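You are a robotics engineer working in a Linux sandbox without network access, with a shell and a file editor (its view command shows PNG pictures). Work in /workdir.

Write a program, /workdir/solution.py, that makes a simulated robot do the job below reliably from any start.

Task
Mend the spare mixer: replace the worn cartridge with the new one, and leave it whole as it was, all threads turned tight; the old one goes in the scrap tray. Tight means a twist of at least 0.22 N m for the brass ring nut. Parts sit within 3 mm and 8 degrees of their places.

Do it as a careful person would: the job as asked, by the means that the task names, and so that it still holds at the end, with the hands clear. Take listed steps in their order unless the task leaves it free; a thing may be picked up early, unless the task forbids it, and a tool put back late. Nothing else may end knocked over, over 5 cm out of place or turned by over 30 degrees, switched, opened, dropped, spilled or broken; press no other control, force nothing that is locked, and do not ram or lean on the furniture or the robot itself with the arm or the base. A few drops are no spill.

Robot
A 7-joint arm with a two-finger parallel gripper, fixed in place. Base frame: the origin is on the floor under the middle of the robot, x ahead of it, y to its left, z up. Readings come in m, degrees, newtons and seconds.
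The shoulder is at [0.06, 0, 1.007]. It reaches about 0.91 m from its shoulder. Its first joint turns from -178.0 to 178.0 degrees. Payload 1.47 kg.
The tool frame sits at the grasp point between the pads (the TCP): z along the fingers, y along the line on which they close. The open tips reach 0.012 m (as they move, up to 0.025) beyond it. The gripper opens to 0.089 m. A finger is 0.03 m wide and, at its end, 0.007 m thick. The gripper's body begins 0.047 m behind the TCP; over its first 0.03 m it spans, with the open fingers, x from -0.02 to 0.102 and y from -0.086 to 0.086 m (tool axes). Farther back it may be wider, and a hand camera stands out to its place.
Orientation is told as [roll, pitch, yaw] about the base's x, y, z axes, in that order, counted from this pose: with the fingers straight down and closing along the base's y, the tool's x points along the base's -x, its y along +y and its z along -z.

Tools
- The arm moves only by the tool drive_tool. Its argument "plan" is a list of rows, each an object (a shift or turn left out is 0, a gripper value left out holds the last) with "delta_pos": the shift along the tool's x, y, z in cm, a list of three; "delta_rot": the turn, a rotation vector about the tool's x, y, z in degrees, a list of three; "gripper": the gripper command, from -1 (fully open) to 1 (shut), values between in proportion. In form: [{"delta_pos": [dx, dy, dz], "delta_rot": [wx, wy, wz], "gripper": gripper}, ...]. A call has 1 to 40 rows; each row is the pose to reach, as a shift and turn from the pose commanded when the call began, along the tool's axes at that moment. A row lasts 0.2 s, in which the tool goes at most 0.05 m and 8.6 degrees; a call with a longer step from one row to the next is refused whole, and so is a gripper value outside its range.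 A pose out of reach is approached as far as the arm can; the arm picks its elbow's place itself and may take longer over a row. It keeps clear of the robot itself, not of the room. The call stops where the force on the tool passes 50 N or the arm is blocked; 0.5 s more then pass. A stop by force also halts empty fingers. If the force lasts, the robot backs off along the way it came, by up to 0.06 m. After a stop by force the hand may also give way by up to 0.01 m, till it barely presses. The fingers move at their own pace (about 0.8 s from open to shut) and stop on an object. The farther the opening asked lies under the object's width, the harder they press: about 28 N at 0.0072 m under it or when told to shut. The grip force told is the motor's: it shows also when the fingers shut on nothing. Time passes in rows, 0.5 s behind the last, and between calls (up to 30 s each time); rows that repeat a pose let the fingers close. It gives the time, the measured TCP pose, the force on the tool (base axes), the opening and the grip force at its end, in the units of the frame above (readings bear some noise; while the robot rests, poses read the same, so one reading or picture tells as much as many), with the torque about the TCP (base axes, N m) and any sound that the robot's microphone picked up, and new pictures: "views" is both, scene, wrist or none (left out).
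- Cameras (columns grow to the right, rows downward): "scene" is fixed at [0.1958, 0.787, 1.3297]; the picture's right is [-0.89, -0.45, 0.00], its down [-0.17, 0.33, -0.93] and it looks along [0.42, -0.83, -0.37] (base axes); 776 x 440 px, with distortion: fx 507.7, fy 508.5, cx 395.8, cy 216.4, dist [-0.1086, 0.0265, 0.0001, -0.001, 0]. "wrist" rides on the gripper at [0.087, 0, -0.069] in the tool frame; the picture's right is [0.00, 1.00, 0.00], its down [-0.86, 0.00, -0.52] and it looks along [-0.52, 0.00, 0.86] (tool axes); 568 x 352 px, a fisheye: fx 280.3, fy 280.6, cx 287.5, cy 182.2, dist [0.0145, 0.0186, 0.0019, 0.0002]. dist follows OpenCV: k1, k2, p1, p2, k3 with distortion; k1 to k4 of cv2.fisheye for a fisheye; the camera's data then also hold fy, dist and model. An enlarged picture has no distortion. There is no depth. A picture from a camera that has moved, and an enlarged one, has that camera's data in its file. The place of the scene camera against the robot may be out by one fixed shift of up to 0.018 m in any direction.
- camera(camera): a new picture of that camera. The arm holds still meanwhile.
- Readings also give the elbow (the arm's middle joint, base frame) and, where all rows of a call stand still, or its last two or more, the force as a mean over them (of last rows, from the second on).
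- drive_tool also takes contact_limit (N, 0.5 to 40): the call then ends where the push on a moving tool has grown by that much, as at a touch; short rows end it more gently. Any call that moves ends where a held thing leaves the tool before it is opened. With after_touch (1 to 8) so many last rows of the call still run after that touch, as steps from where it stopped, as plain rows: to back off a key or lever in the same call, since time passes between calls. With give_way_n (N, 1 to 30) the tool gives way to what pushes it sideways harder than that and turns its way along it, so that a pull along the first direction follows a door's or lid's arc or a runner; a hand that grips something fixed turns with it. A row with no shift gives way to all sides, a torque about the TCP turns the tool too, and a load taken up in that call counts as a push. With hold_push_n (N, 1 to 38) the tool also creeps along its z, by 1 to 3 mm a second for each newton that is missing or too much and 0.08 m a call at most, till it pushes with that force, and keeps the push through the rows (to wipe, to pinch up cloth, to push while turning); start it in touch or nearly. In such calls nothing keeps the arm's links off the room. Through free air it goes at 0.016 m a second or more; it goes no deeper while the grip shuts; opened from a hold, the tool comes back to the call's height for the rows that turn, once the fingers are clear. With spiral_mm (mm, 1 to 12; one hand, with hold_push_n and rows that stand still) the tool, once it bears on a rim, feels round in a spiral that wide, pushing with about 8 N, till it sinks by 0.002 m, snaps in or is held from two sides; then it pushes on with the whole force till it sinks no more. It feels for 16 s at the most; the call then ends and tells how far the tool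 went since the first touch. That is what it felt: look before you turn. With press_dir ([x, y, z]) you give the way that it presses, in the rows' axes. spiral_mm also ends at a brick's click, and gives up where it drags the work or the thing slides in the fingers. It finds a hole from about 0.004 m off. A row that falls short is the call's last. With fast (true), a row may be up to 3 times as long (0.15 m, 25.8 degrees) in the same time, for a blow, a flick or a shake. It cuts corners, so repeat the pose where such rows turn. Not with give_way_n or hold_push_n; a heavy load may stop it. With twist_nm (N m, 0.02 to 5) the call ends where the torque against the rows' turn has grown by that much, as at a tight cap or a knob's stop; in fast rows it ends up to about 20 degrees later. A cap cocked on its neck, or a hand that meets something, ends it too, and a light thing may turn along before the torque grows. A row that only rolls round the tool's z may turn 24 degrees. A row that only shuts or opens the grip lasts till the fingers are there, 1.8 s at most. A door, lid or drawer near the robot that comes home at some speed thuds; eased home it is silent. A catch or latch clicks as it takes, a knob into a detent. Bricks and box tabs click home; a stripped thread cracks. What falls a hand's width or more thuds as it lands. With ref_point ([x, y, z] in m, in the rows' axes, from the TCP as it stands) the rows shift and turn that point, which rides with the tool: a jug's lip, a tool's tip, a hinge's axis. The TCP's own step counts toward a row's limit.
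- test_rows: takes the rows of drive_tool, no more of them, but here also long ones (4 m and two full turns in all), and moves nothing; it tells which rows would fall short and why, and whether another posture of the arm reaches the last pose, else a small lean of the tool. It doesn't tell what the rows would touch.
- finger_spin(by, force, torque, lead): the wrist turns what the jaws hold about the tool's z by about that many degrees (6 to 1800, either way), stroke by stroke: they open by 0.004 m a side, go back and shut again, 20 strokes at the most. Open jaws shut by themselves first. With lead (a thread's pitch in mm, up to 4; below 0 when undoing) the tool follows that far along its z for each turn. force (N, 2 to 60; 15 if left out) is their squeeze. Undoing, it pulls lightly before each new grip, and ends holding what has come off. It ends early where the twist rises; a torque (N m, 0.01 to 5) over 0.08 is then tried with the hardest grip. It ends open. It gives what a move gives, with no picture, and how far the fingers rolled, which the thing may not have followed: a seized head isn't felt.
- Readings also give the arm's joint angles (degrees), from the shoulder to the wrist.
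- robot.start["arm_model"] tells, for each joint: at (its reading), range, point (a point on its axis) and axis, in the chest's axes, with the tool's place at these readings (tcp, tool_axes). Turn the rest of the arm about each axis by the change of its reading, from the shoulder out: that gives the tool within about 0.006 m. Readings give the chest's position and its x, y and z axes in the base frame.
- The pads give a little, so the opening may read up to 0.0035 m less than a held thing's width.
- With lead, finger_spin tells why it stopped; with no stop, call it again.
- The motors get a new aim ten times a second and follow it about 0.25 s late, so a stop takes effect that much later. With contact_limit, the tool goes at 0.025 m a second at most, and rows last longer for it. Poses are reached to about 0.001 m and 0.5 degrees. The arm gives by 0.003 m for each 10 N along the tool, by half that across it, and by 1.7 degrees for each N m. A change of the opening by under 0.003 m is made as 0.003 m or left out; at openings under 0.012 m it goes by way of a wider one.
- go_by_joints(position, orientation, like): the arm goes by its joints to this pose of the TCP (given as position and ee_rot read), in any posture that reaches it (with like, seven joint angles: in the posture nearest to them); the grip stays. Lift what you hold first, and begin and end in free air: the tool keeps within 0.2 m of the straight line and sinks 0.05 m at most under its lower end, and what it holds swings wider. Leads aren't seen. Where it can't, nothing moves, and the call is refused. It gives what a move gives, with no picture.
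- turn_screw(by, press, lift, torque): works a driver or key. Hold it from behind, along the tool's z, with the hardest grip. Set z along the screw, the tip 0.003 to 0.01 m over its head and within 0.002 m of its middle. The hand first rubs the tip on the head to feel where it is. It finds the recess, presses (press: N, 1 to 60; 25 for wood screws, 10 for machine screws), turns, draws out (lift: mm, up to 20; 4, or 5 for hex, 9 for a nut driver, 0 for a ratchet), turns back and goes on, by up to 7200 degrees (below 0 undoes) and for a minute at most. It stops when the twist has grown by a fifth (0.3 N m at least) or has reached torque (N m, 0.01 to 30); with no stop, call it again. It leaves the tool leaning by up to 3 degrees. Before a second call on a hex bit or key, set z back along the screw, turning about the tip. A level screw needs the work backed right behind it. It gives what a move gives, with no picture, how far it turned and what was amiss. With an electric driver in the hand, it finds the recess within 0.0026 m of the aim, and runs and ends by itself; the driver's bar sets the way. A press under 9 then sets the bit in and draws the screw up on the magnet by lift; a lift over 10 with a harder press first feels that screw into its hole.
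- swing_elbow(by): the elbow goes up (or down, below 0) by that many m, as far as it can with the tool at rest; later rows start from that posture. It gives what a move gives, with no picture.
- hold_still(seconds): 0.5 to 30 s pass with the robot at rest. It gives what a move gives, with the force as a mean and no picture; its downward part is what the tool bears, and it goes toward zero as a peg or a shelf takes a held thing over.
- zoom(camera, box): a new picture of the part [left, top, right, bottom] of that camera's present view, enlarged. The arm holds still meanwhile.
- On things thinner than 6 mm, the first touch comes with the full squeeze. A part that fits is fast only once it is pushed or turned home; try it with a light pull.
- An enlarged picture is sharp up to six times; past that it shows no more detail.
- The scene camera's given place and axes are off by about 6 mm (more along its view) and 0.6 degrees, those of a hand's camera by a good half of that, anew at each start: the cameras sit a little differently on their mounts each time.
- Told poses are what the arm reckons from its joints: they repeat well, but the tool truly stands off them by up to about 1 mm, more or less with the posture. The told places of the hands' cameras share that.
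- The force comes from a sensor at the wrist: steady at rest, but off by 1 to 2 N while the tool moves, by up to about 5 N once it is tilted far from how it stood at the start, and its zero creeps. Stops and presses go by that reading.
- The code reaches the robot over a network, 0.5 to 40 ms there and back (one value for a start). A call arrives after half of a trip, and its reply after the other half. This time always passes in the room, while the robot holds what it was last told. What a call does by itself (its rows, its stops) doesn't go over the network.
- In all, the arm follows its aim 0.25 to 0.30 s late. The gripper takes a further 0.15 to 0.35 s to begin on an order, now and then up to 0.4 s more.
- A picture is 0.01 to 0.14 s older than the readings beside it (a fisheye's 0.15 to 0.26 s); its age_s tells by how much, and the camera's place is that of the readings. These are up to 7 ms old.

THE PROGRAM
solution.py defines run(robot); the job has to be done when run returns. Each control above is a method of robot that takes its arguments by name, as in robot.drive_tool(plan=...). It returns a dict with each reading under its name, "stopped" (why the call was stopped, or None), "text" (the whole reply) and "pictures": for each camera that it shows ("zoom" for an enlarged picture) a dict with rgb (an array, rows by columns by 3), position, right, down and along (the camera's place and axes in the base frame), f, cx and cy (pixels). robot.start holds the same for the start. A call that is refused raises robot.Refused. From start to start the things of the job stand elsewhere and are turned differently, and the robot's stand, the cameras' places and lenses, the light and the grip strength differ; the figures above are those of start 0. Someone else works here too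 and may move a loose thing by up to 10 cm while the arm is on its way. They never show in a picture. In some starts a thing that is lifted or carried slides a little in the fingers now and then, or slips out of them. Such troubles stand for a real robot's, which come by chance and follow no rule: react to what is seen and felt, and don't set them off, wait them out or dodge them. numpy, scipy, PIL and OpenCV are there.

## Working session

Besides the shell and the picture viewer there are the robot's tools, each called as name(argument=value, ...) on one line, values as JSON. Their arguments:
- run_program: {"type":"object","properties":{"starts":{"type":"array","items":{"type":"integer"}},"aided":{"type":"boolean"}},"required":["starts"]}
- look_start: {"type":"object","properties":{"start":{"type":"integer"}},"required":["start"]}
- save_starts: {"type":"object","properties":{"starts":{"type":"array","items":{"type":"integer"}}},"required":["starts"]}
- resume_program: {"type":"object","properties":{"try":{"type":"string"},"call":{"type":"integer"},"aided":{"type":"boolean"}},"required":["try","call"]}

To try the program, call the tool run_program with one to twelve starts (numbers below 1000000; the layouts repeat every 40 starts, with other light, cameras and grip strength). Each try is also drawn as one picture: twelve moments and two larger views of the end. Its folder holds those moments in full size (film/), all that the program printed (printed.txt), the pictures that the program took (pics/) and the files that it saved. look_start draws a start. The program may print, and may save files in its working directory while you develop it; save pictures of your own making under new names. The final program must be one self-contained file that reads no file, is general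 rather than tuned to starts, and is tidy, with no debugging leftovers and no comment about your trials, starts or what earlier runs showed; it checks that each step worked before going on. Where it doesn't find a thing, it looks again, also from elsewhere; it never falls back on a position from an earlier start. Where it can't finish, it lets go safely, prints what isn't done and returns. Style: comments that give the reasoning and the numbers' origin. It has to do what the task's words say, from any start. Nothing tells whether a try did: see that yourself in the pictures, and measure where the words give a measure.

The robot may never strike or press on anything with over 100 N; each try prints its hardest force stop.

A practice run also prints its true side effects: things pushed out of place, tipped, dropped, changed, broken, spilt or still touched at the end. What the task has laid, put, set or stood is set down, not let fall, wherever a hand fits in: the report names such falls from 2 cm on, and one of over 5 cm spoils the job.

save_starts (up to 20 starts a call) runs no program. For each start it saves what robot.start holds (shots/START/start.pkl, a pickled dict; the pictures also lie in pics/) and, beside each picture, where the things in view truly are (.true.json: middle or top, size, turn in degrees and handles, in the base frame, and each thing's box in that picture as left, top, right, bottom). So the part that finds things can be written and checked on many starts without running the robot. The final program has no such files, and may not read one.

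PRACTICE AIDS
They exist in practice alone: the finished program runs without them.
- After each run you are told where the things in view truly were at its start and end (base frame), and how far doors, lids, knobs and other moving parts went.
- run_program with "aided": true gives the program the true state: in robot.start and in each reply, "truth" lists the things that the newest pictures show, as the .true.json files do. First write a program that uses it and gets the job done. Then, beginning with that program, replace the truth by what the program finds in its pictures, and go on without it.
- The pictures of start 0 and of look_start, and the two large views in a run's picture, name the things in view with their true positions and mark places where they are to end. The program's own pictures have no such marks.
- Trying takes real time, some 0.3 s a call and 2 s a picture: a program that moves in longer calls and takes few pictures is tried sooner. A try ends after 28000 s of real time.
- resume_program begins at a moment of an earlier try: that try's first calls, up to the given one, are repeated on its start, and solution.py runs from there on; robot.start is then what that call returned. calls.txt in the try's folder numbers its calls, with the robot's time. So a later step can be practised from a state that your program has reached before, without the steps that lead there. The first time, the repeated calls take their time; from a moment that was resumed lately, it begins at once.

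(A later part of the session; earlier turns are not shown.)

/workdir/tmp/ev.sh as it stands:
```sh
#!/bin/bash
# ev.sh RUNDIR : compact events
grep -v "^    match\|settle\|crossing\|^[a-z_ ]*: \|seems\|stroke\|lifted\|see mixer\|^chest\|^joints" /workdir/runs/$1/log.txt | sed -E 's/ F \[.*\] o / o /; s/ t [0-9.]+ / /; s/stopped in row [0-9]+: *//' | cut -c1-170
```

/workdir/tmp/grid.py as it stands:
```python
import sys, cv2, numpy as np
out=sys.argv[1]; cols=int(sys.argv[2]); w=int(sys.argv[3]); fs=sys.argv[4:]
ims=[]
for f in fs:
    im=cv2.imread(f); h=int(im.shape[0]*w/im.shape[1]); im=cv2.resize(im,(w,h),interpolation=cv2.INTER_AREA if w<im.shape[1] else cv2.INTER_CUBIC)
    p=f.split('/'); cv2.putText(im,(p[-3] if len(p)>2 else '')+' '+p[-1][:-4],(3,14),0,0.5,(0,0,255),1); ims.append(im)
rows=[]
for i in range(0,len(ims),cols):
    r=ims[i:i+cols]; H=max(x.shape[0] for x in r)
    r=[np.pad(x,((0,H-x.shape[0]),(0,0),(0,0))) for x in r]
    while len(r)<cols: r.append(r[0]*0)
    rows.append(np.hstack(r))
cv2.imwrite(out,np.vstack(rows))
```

View /workdir/tmp/g.jpg

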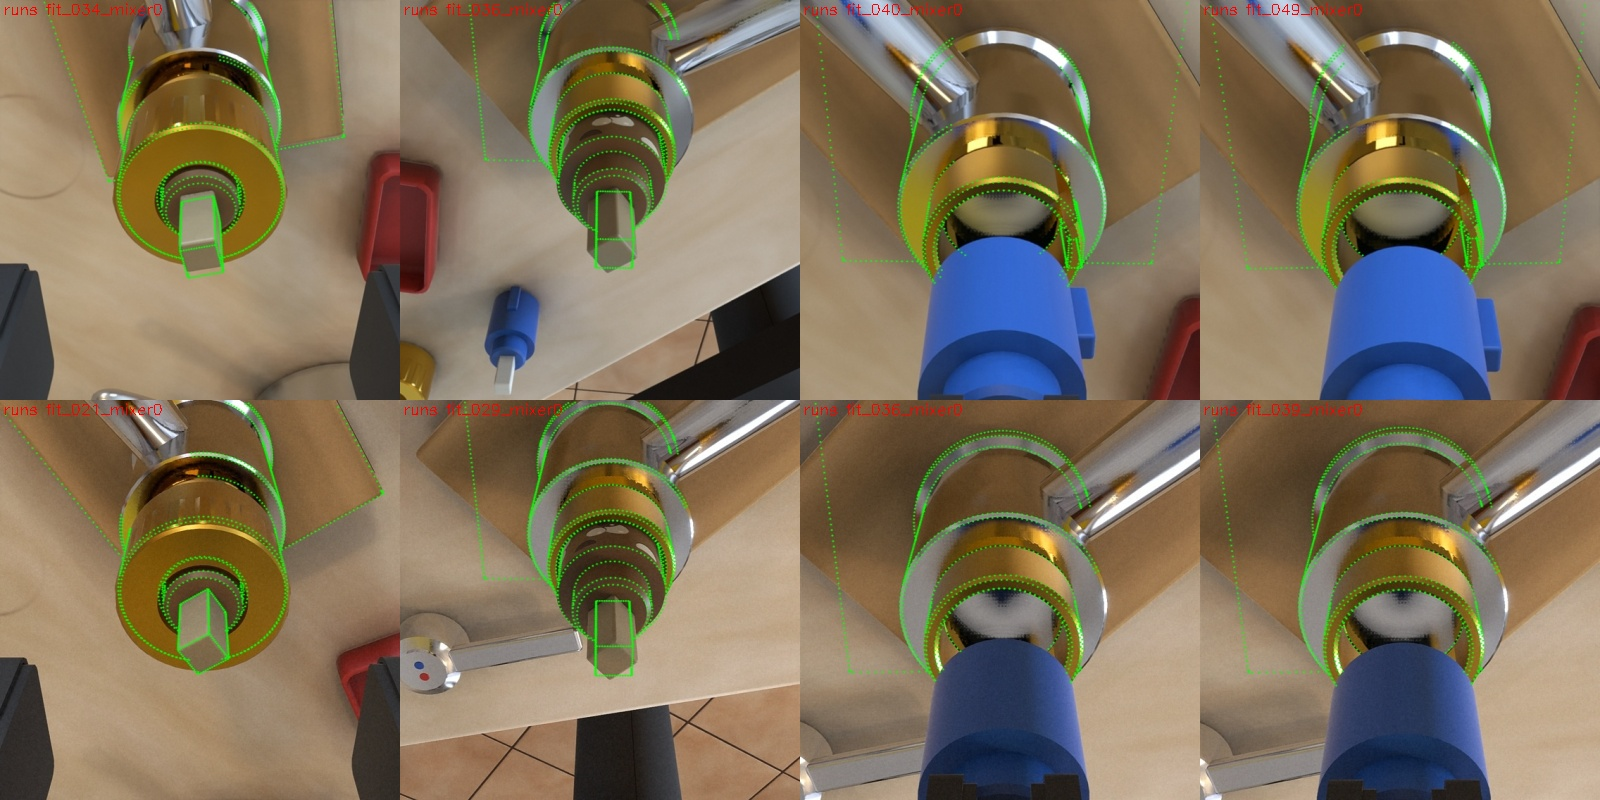

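```bash
cd /workdir && for s in 111 115; do echo == $s; grep -v "^    match\|crossing" runs/041_start$s/log.txt | sed -E 's/ t [0-9.]+ / /; s/stopped in row [0-9]+: *//; s/J \[.*//' | cut -c1-150 | awk '/taking off the ring/{f=1} /taking off the worn/{f=0} f' | head -44; done
```

```text
== 111
STEP taking off the ring nut 197.3
see mixer [595.3, -152.3, 865.3] yaw -128.4 tilt 0.0 0.67
  settle [0.1 0.2 0.1] [0.3 0.1 0.1]
   grip ring nut [595.1, -152.5, 1006.2] F [2.1, -1.4, 0.1] M [0.18, 0.31, -0.07] o 0.046 27.5   
   stroke 250 [595.1, -152.2, 1007.0] F [1.5, -0.1, -0.4] M [-0.18, 0.18, 0.04] o 0.046 27.7   
   stroke 250 [595.1, -151.9, 1008.5] F [1.8, 0.3, 0.0] M [-0.05, -0.1, 0.03] o 0.046 28.1   
   stroke 250 [594.9, -151.5, 1009.2] F [-0.7, 2.2, 0.2] M [0.04, -0.01, 0.02] o 0.0456 27.9   
   stroke 250 [595.1, -152.4, 1010.4] F [0.3, -0.3, 0.1] M [0.04, 0.05, -0.03] o 0.0452 27.7   
   stroke 250 [594.9, -152.0, 1012.0] F [0.1, 0.1, -0.3] M [0.01, 0.04, -0.01] o 0.0452 27.7   
   lifted [595.0, -152.9, 1031.3] F [0.2, -0.2, -0.2] M [0.04, 0.03, -0.01] o 0.0452 27.5   
FAKE DROP ring nut [ 595. -152.  221.] from axis 0
   TROUBLE dropped [594.9, -152.0, 1085.8] F [0.0, -0.2, 0.1] M [0.05, 0.01, 0.0] o 0.0524 0.0   
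STEP finding the ring nut 262.9
on seat ring nut [0.0, -0.1, 4.6] yaw -0.0 tilt 0.0 0.78
STEP taking off the ring nut 273.2
see mixer [596.8, -150.8, 865.3] yaw -128.2 tilt 0.0 0.45
  settle [-0.3 -0.   0.2] [-0.   0.2  0.2]
   grip ring nut [597.1, -150.9, 1006.1] F [0.1, -0.2, 0.3] M [0.07, 0.02, 0.02] o 0.0452 27.9   
   stroke 250 [594.8, -151.5, 1006.6] F [-7.1, 0.3, 0.5] M [0.03, 0.08, -0.36] o 0.046 27.0   
   stroke 250 [595.6, -151.0, 1007.7] F [-4.4, 0.1, 0.7] M [0.04, 0.02, -0.51] o 0.0456 27.7   
   stroke 250 [595.2, -150.9, 1008.7] F [-6.5, -0.2, 0.2] M [0.03, 0.07, -0.33] o 0.0452 27.0   
   stroke 250 [594.3, -151.7, 1009.3] F [-8.7, 0.1, 0.3] M [0.09, 0.14, -0.31] o 0.0456 26.3   
   stroke 250 [594.1, -150.6, 1010.8] F [-9.0, 1.2, 1.1] M [0.08, 0.2, -0.48] o 0.046 27.4   
   stroke 250 [596.0, -156.2, 1012.1] F [-0.1, -6.7, -0.2] M [-0.11, -0.01, 0.01] o 0.0456 27.3   
   lifted [596.9, -151.5, 1032.5] F [0.0, -0.2, -0.6] M [0.01, 0.03, 0.0] o 0.0456 27.8   
   set down ring nut, off by 1.3 [494.1, 105.2, 894.4] F [-0.1, -0.5, 0.5] M [0.06, 0.0, 0.02] o 0.0456 27.6 
== 115
STEP taking off the ring nut 118.9
see mixer [676.6, -98.1, 865.4] yaw -101.4 tilt 0.0 0.71
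  settle [-0.  -0.3 -0.3] [0.1 0.  0.2]
   grip ring nut [676.8, -98.0, 1006.8] F [-0.9, 0.1, 3.4] M [0.16, 0.29, 0.07] o 0.0459 27.5   
   stroke 250 [676.7, -97.9, 1007.6] F [-1.4, -0.1, 2.4] M [0.06, 0.14, -0.05] o 0.0459 27.1   
   stroke 250 [676.4, -97.8, 1008.1] F [0.3, -0.6, 1.2] M [-0.02, 0.35, 0.0] o 0.0459 27.7   
   stroke 250 [676.6, -98.3, 1009.4] F [0.1, -0.4, 0.7] M [0.01, -0.03, 0.0] o 0.0456 27.3   
   stroke 250 [676.6, -98.4, 1010.8] F [0.1, -0.3, 2.6] M [0.02, 0.0, -0.01] o 0.0456 28.1   
   stroke 250 [675.9, -97.6, 1011.2] F [-0.5, -0.2, 0.4] M [0.06, -0.06, 0.01] o 0.0453 27.8   
FAKE DROP ring nut [676. -98. 160.] from axis 1
   TROUBLE dropped [676.0, -98.0, 1025.0] F [-0.2, 0.0, 0.6] M [0.02, -0.02, -0.01] o 0.0525 0.0   
STEP finding the ring nut 181.1
on seat ring nut [0.2, -0.1, 4.6] yaw -0.0 tilt 0.0 0.74
STEP taking off the ring nut 191.9
see mixer [676.4, -98.0, 865.4] yaw -101.5 tilt 0.0 0.57
  settle [ 0.1 -0.   0. ] [ 0.1 -0.1  0.1]
   grip ring nut [676.5, -98.2, 1006.5] F [2.9, -1.7, 0.9] M [0.08, 0.01, 0.02] o 0.0453 27.6   
   stroke 250 [673.2, -98.5, 1006.9] F [-9.3, -0.1, 1.5] M [0.1, 0.08, -0.29] o 0.0456 25.8   
   stroke 250 [673.0, -99.3, 1008.1] F [-10.3, -1.1, 1.7] M [0.0, 0.17, -0.35] o 0.0456 26.8   
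   stroke 250 [673.1, -99.1, 1009.5] F [-9.8, -0.7, 1.9] M [0.01, 0.15, -0.35] o 0.0453 26.4   
   stroke 250 [676.2, -97.5, 1010.2] F [0.4, 1.1, 0.6] M [0.05, -0.13, -0.54] o 0.0456 27.8   
   stroke 250 [673.1, -98.0, 1011.2] F [-10.4, 1.0, 1.8] M [0.07, 0.01, -0.44] o 0.0453 24.8   
   stroke 250 [675.0, -102.0, 1012.1] F [-0.6, -4.3, 0.5] M [-0.05, -0.01, -0.01] o 0.0453 26.8   
FAKE DROP ring nut [676. -98. 159.] from axis 0
   TROUBLE dropped [676.3, -98.1, 1024.0] F [-0.5, -0.6, 0.4] M [0.1, -0.08, 0.0] o 0.0525 0.0   
STEP finding the ring nut 267.7
on seat ring nut [-2.2, -2.0, 8.5] yaw -0.0 tilt 0.0 0.46
recognise ring nut [ 676.  -98. 1011.] True [673.9, -101.1, 987.7] yaw -0.1 tilt 10.4 0.68
second look [674.1, -100.8, 987.4] yaw 1.0 tilt 10.5 0.73
STEP standing up the ring nut 304.0
shift ring nut [-0.  0. 24.] 0.234 w 0.046 hand [675.1, -94.3, 1023.8] yaw -0.0 tilt 169.8 to tilt 0 hand tilt 178
   grip ring nut [675.6, -94.3, 1024.0] F [0.2, -0.1, 0.7] M [0.02, 0.01, -0.01] o 0.0456 27.7   
   lifted [675.5, -94.4, 1035.9] F [-0.3, 0.0, -0.5] M [0.0, -0.04, 0.01] o 0.0456 27.4   
   set down ring nut, off by 0.0 [577.2, 105.5, 902.6] F [-0.3, -0.1, 0.9] M [0.03, -0.07, 0.0] o 0.0456 28.0 
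```

```bash
cd /workdir && for s in 111 112 115 116 117 118; do echo == $s; tmp/ev.sh 041_start$s | grep "FAKE\|second look\|shift\|set down\|TROUBLE\|STEP put\|STEP tak" | cut -c1-130 | awk '!seen[substr($0,1,24)]++ || /FAKE|shift/' | tail -9; done
```

```text
== 111
shift new cartridge [ 1. -0. 33.] 0.277 w 0.03 hand [601.1, -160.9, 1029.7] yaw -48.6 tilt 180.0 to tilt 0 hand tilt 157
STEP putting on the ring nut 1275.6
STEP putting on the dome 1416.1
STEP putting on the lever 1489.0
   TROUBLE the fingers cannot get at the lever [649.4, -283.8, 1020.7] o 0.0884 0.1   J [-14, 44, -26, 47, 18, 92, 113]
second look [655.2, -286.9, 865.1] yaw -89.3 tilt 0.8 0.7
second look [655.1, -286.5, 864.7] yaw -89.3 tilt 1.0 0.7
second look [655.4, -287.1, 865.1] yaw -88.9 tilt 0.1 0.66
second look [655.3, -286.8, 865.0] yaw -89.4 tilt 1.0 0.69
== 112
   TROUBLE dropped [515.2, 252.1, 1085.8] o 0.0532 0.0  thud J [19, 9, 11, 87, -2, 84, -2]
second look [514.0, 253.1, 866.0] yaw -5.5 tilt 0.2 0.77
STEP taking off the worn cartridge 237.1
FAKE DROP worn cartridge [562. 140. 220.] from axis 40
   TROUBLE dropped [562.2, 139.9, 1085.6] o 0.0161 0.1   J [12, 9, 4, 87, -1, 84, -13]
second look [538.6, 82.4, 1026.1] yaw 90.6 tilt 176.2 0.27
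second look [507.6, 213.4, 880.6] yaw -76.9 tilt 90.1 0.57
   TROUBLE the fingers cannot get at the worn cartridge [538.7, 221.7, 970.5] o 0.0888 0.1   J [29, 11, -5, 103, 1, 66, 119]
second look [507.5, 213.5, 880.4] yaw -76.7 tilt 90.2 0.58
== 115
   TROUBLE dropped [674.0, -99.9, 1064.2] o 0.0159 0.0   J [-8, 34, -2, 55, 1, 92, 3]
second look [671.6, -99.9, 983.9] yaw 159.9 tilt 22.3 0.7
shift new cartridge [ 1.  0. 33.] 0.26 w 0.03 hand [683.0, -102.7, 1029.1] yaw -13.6 tilt 180.0 to tilt 0 hand tilt 158
FAKE DROP new cartridge [ 648. -202.  220.] from axis 105
   TROUBLE dropped [647.5, -201.7, 1085.4] o 0.0159 0.1  thud J [-12, 33, -13, 53, 6, 93, 53]
second look [586.1, -185.4, 880.0] yaw -41.8 tilt 89.5 0.63
   TROUBLE the fingers cannot get at the new cartridge [565.1, -210.1, 999.5] o 0.0888 0.1   J [-4, 15, -22, 94, 6, 72, 116]
second look [586.3, -185.3, 879.8] yaw -42.3 tilt 89.5 0.61
second look [586.5, -185.5, 880.3] yaw -44.4 tilt 90.1 0.61
== 116
FAKE DROP lever [ 559. -164.   37.] from axis 238
   TROUBLE dropped [558.6, -164.5, 901.9] o 0.0489 0.1   J [45, 5, -61, 137, -152, 21, 165]
second look [568.8, -171.8, 890.6] yaw -36.9 tilt 178.9 0.44
shift lever [ 1. -0.  4.] 0.188 w 0.042 hand [574.9, -176.3, 897.9] yaw -37.0 tilt 150.0 to tilt 90 hand tilt 119
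second look [649.5, -187.1, 890.6] yaw 81.4 tilt 179.8 0.69
shift lever [-1.  0.  9.] 0.103 w 0.042 hand [648.9, -191.0, 894.4] yaw -98.5 tilt 165.0 to tilt 180 hand tilt 165
second look [616.2, -217.4, 890.2] yaw 119.4 tilt 179.5 0.63
shift lever [2. 0. 4.] 0.15 w 0.042 hand [609.7, -205.8, 892.7] yaw -60.9 tilt 120.0 to tilt 90 hand tilt 150
   TROUBLE the lever is not to be seen [637.9, 251.1, 1069.5] o 0.0889 0.1   J [13, 38, 21, 48, -13, 96, -114]
== 117
STEP taking off the worn cartridge 1008.8
   set down worn cartridge, off by 0.2 [508.0, 269.5, 939.4] o 0.0087 28.0 J [11, 12, 22, 108, -5, 61, 5]
STEP putting on the new cartridge 1044.2
STEP putting on the ring nut 1091.3
   TROUBLE the ring nut does not stand where it did [536.5, -313.7, 935.4] o 0.0889 0.1   J [-10, 23, -28, 95, 12, 65, 113]
second look [568.5, -304.3, 895.1] yaw 1.2 tilt 179.9 0.67
   TROUBLE the fingers cannot get at the ring nut [569.1, -303.8, 970.4] o 0.0889 0.1   J [-33, 24, 3, 85, -1, 71, -119]
second look [568.2, -304.1, 895.3] yaw 8.0 tilt 179.9 0.67
second look [568.4, -304.3, 894.9] yaw -0.1 tilt 179.9 0.67
== 118
   TROUBLE dropped [610.7, -82.9, 1086.6] o 0.0487 0.1  thud J [-10, 17, 2, 76, -1, 88, -44]
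second look [527.5, -26.0, 896.2] yaw -3.0 tilt 131.1 0.57
shift lever [ 1. -0.  4.] 0.134 w 0.042 hand [524.3, -26.3, 905.5] yaw -1.8 tilt 149.9 to tilt 90 hand tilt 109
   TROUBLE it left the fingers [524.8, -26.5, 1085.6] o 0.0028 2.9 thud J [-8, -24, 3, 132, 8, 42, -8]
   TROUBLE the lever is not to be seen [628.9, 172.2, 980.8] o 0.0888 0.1   J [-3, 26, 26, 83, -12, 74, -113]
second look [580.1, 30.1, 901.5] yaw -90.6 tilt 98.3 0.34
second look [579.7, 30.1, 904.1] yaw -91.4 tilt 98.8 0.31
second look [579.5, 30.6, 905.3] yaw -90.2 tilt 98.7 0.27
second look [659.4, 3.2, 914.8] yaw -90.5 tilt 95.7 0.29
```

```bash
cd /workdir && f(){ ls runs/041_start$1/fit_*_second0.jpg | tail -1; }; ls runs/041_start116/film | tail -3; python tmp/grid.py tmp/g.jpg 4 400 $(f 111) $(f 112) $(f 115) $(f 117) $(ls runs/041_start116/fit_*_second0.jpg | tail -4 | head -3) $(ls runs/041_start118/fit_*_second0.jpg | head -1)
```

```text
09_1021s.png
10_1196s.png
11_1460s.png
```

View /workdir/tmp/g.jpg

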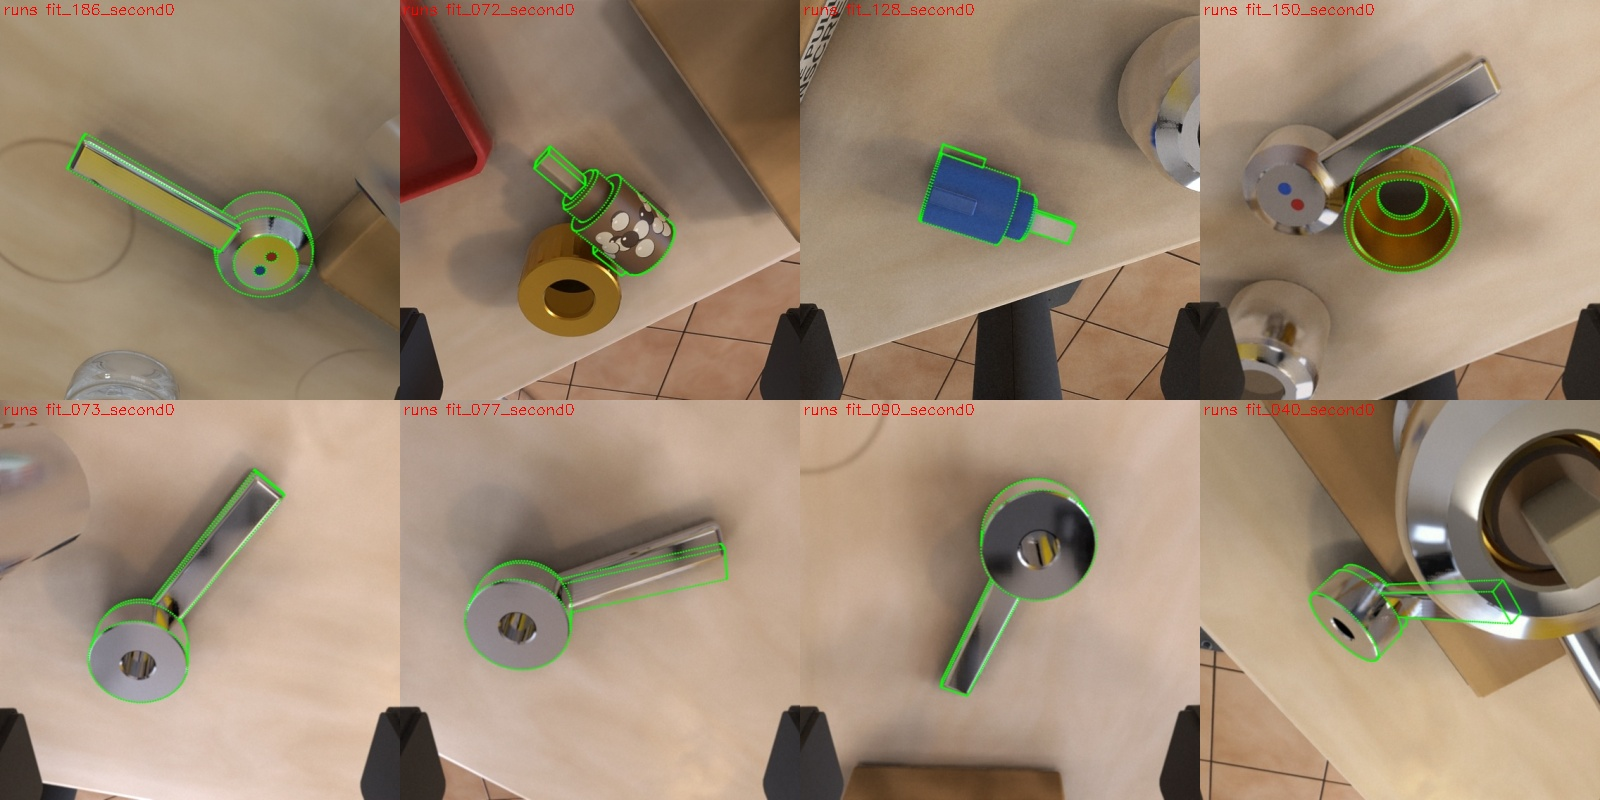

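```bash
cd /workdir && tmp/ev.sh 041_start116 | awk '/putting on the lever/{f=1} f' | grep -v "^recognise\|^see held\|^changed" | cut -c1-150 | head -48;  tmp/ev.sh 041_start118 | head -16 | cut -c1-150
```

```text
STEP putting on the lever 488.2
see lever [598.2, -167.3, 865.4] yaw -120.2 tilt 0.0 0.73
   grip lever [598.1, -167.0, 892.0] o 0.0416 27.6   J [-1, 23, -18, 101, 8, 58, 98]
FAKE DROP lever [624.  66. 199.] from axis 1
   TROUBLE dropped [623.7, 66.1, 1064.1] o 0.0489 0.1   J [12, 19, -7, 77, 2, 85, 82]
STEP finding the lever 523.0
on seat lever [-0.2, 2.4, -1.5] yaw -0.0 tilt 0.0 0.25
second look [622.5, 66.2, 1029.0] yaw -73.9 tilt 22.1 0.67
STEP standing up the lever 562.9
shift lever [-0.  0. 15.] 0.253 w 0.042 hand [627.2, 58.4, 1055.9] yaw -73.3 tilt 164.4 to tilt 0 hand tilt 173
   grip lever [627.2, 58.6, 1055.8] o 0.0416 27.6   J [3, 28, -5, 65, 15, 96, 72]
   set down lever, off by 0.8 [568.4, -184.6, 893.8] o 0.0416 28.0 J [-18, 15, -4, 111, 8, 50, -57]
STEP putting on the lever 588.1
see lever [570.2, -183.3, 865.4] yaw 30.7 tilt 0.0 0.66
   grip lever [569.6, -183.8, 892.6] o 0.0416 27.8   J [-2, 19, -19, 107, 7, 56, 125]
FAKE DROP lever [622.  66. 200.] from axis 1
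   TROUBLE dropped [622.3, 65.6, 1065.8] o 0.0489 0.0  thud J [-3, 19, 12, 77, -4, 85, -94]
STEP finding the lever 631.1
on seat lever [3.3, 2.2, 1.3] yaw -0.0 tilt 0.0 0.22
second look [568.2, -119.4, 886.2] yaw -26.5 tilt 90.3 0.61
STEP standing up the lever 730.8
shift lever [ -9. -12.  13.] 0.191 w 0.026000000000000002 hand [560.8, -101.0, 911.7] yaw -26.2 tilt 150.0 to tilt 40 hand tilt 129
   grip lever [561.2, -101.0, 911.8] o 0.026 27.9   J [-2, -1, -10, 140, -32, 15, 43]
   set down lever, off by 0.9 [552.1, -180.7, 913.6] o 0.026 27.7 J [-1, 18, -40, 118, 69, 70, -45]
STEP finding the lever 758.7
second look [573.7, -117.1, 890.5] yaw -21.0 tilt 179.3 0.68
STEP standing up the lever 788.2
shift lever [-2. -0.  5.] 0.047 w 0.042 hand [561.2, -112.3, 892.6] yaw -21.1 tilt 120.0 to tilt 180 hand tilt 119
   grip lever [561.7, -112.4, 892.2] o 0.0421 27.6   J [84, -13, -96, 142, -150, 28, 146]
FAKE DROP lever [ 559. -164.   37.] from axis 238
   TROUBLE dropped [558.6, -164.5, 901.9] o 0.0489 0.1   J [45, 5, -61, 137, -152, 21, 165]
STEP finding the lever 818.0
second look [568.8, -171.8, 890.6] yaw -36.9 tilt 178.9 0.44
STEP standing up the lever 848.7
shift lever [ 1. -0.  4.] 0.188 w 0.042 hand [574.9, -176.3, 897.9] yaw -37.0 tilt 150.0 to tilt 90 hand tilt 119
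   grip lever [575.0, -176.9, 897.6] o 0.0421 27.6   J [0, 53, -42, 59, 33, 109, 0]
   set down lever, off by -2.0 [600.1, -209.6, 892.3] o 0.0421 27.5 J [84, -59, -100, 139, 24, -33, -80]
STEP finding the lever 895.3
wound up [70.9, -54.1, -91.6, 148.6, 24.6, -29.4, -78.4]
second look [649.5, -187.1, 890.6] yaw 81.4 tilt 179.8 0.69
STEP standing up the lever 976.3
shift lever [-1.  0.  9.] 0.103 w 0.042 hand [648.9, -191.0, 894.4] yaw -98.5 tilt 165.0 to tilt 180 hand tilt 165
   grip lever [648.6, -190.9, 894.3] o 0.0421 27.7   J [-14, 36, -12, 79, 23, 71, 65]
   set down lever, off by -0.9 [618.3, -220.7, 894.3] o 0.0421 27.7 J [-19, 40, -9, 71, 14, 82, 30]
STEP finding the lever 1006.8
second look [616.2, -217.4, 890.2] yaw 119.4 tilt 179.5 0.63
STEP standing up the lever 1030.5
shift lever [2. 0. 4.] 0.15 w 0.042 hand [609.7, -205.8, 892.7] yaw -60.9 tilt 120.0 to tilt 90 hand tilt 150
STEP finding the things 0.0
spot mixer 0.33 [617.0, 20.0, 871.0] yaw -90.0 tilt 0.0
calibrated [618.7, 15.1, 865.5] yaw -88.7 tilt 0.0 0.59 [2.0, -1.4, -0.8] yaw -0.2 tilt 0.3
touched 1.2 [618.7, 15.1, 866.7] yaw -88.6 tilt 0.0 0.59 [ 1.65  1.9  -1.17] [ 0.16  0.23 -0.12]
survey [533.0, 136.0, 866.7] yaw 0.0 tilt 0.0 [629.0, 172.0, 866.7] yaw 70.0 tilt 0.0
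STEP taking off the lever 50.4
   grip lever [618.4, 14.5, 1047.4] o 0.0417 28.3   J [-8, 16, 12, 84, -4, 80, -88]
FAKE DROP lever [611. -83. 220.] from axis 98
   TROUBLE dropped [610.7, -82.9, 1086.6] o 0.0487 0.1  thud J [-10, 17, 2, 76, -1, 88, -44]
STEP finding the lever 81.0
recognise lever [611. -83. 895.] False [644.1, -75.1, 916.4] yaw -83.8 tilt 102.6 0.3
changed [[530.0, -26.0]]
recognise lever [530. -26. 867.] False [534.2, -26.5, 865.7] yaw 71.6 tilt 3.3 0.19
recognise lever [583.  49. 895.] False [577.7, 56.1, 915.3] yaw 2.3 tilt 98.9 0.19
recognise lever [653.  51. 895.] False [659.1, 56.7, 916.1] yaw -88.5 tilt 91.0 0.19
recognise lever [584. -11. 895.] False [539.7, -31.5, 921.2] yaw 11.4 tilt 178.4 0.25
```

```bash
cd /workdir && python tmp/grid.py tmp/g.jpg 2 776 runs/041_start116/film/11_*.png runs/041_start118/film/11_*.png
```

```text
(no output)
```

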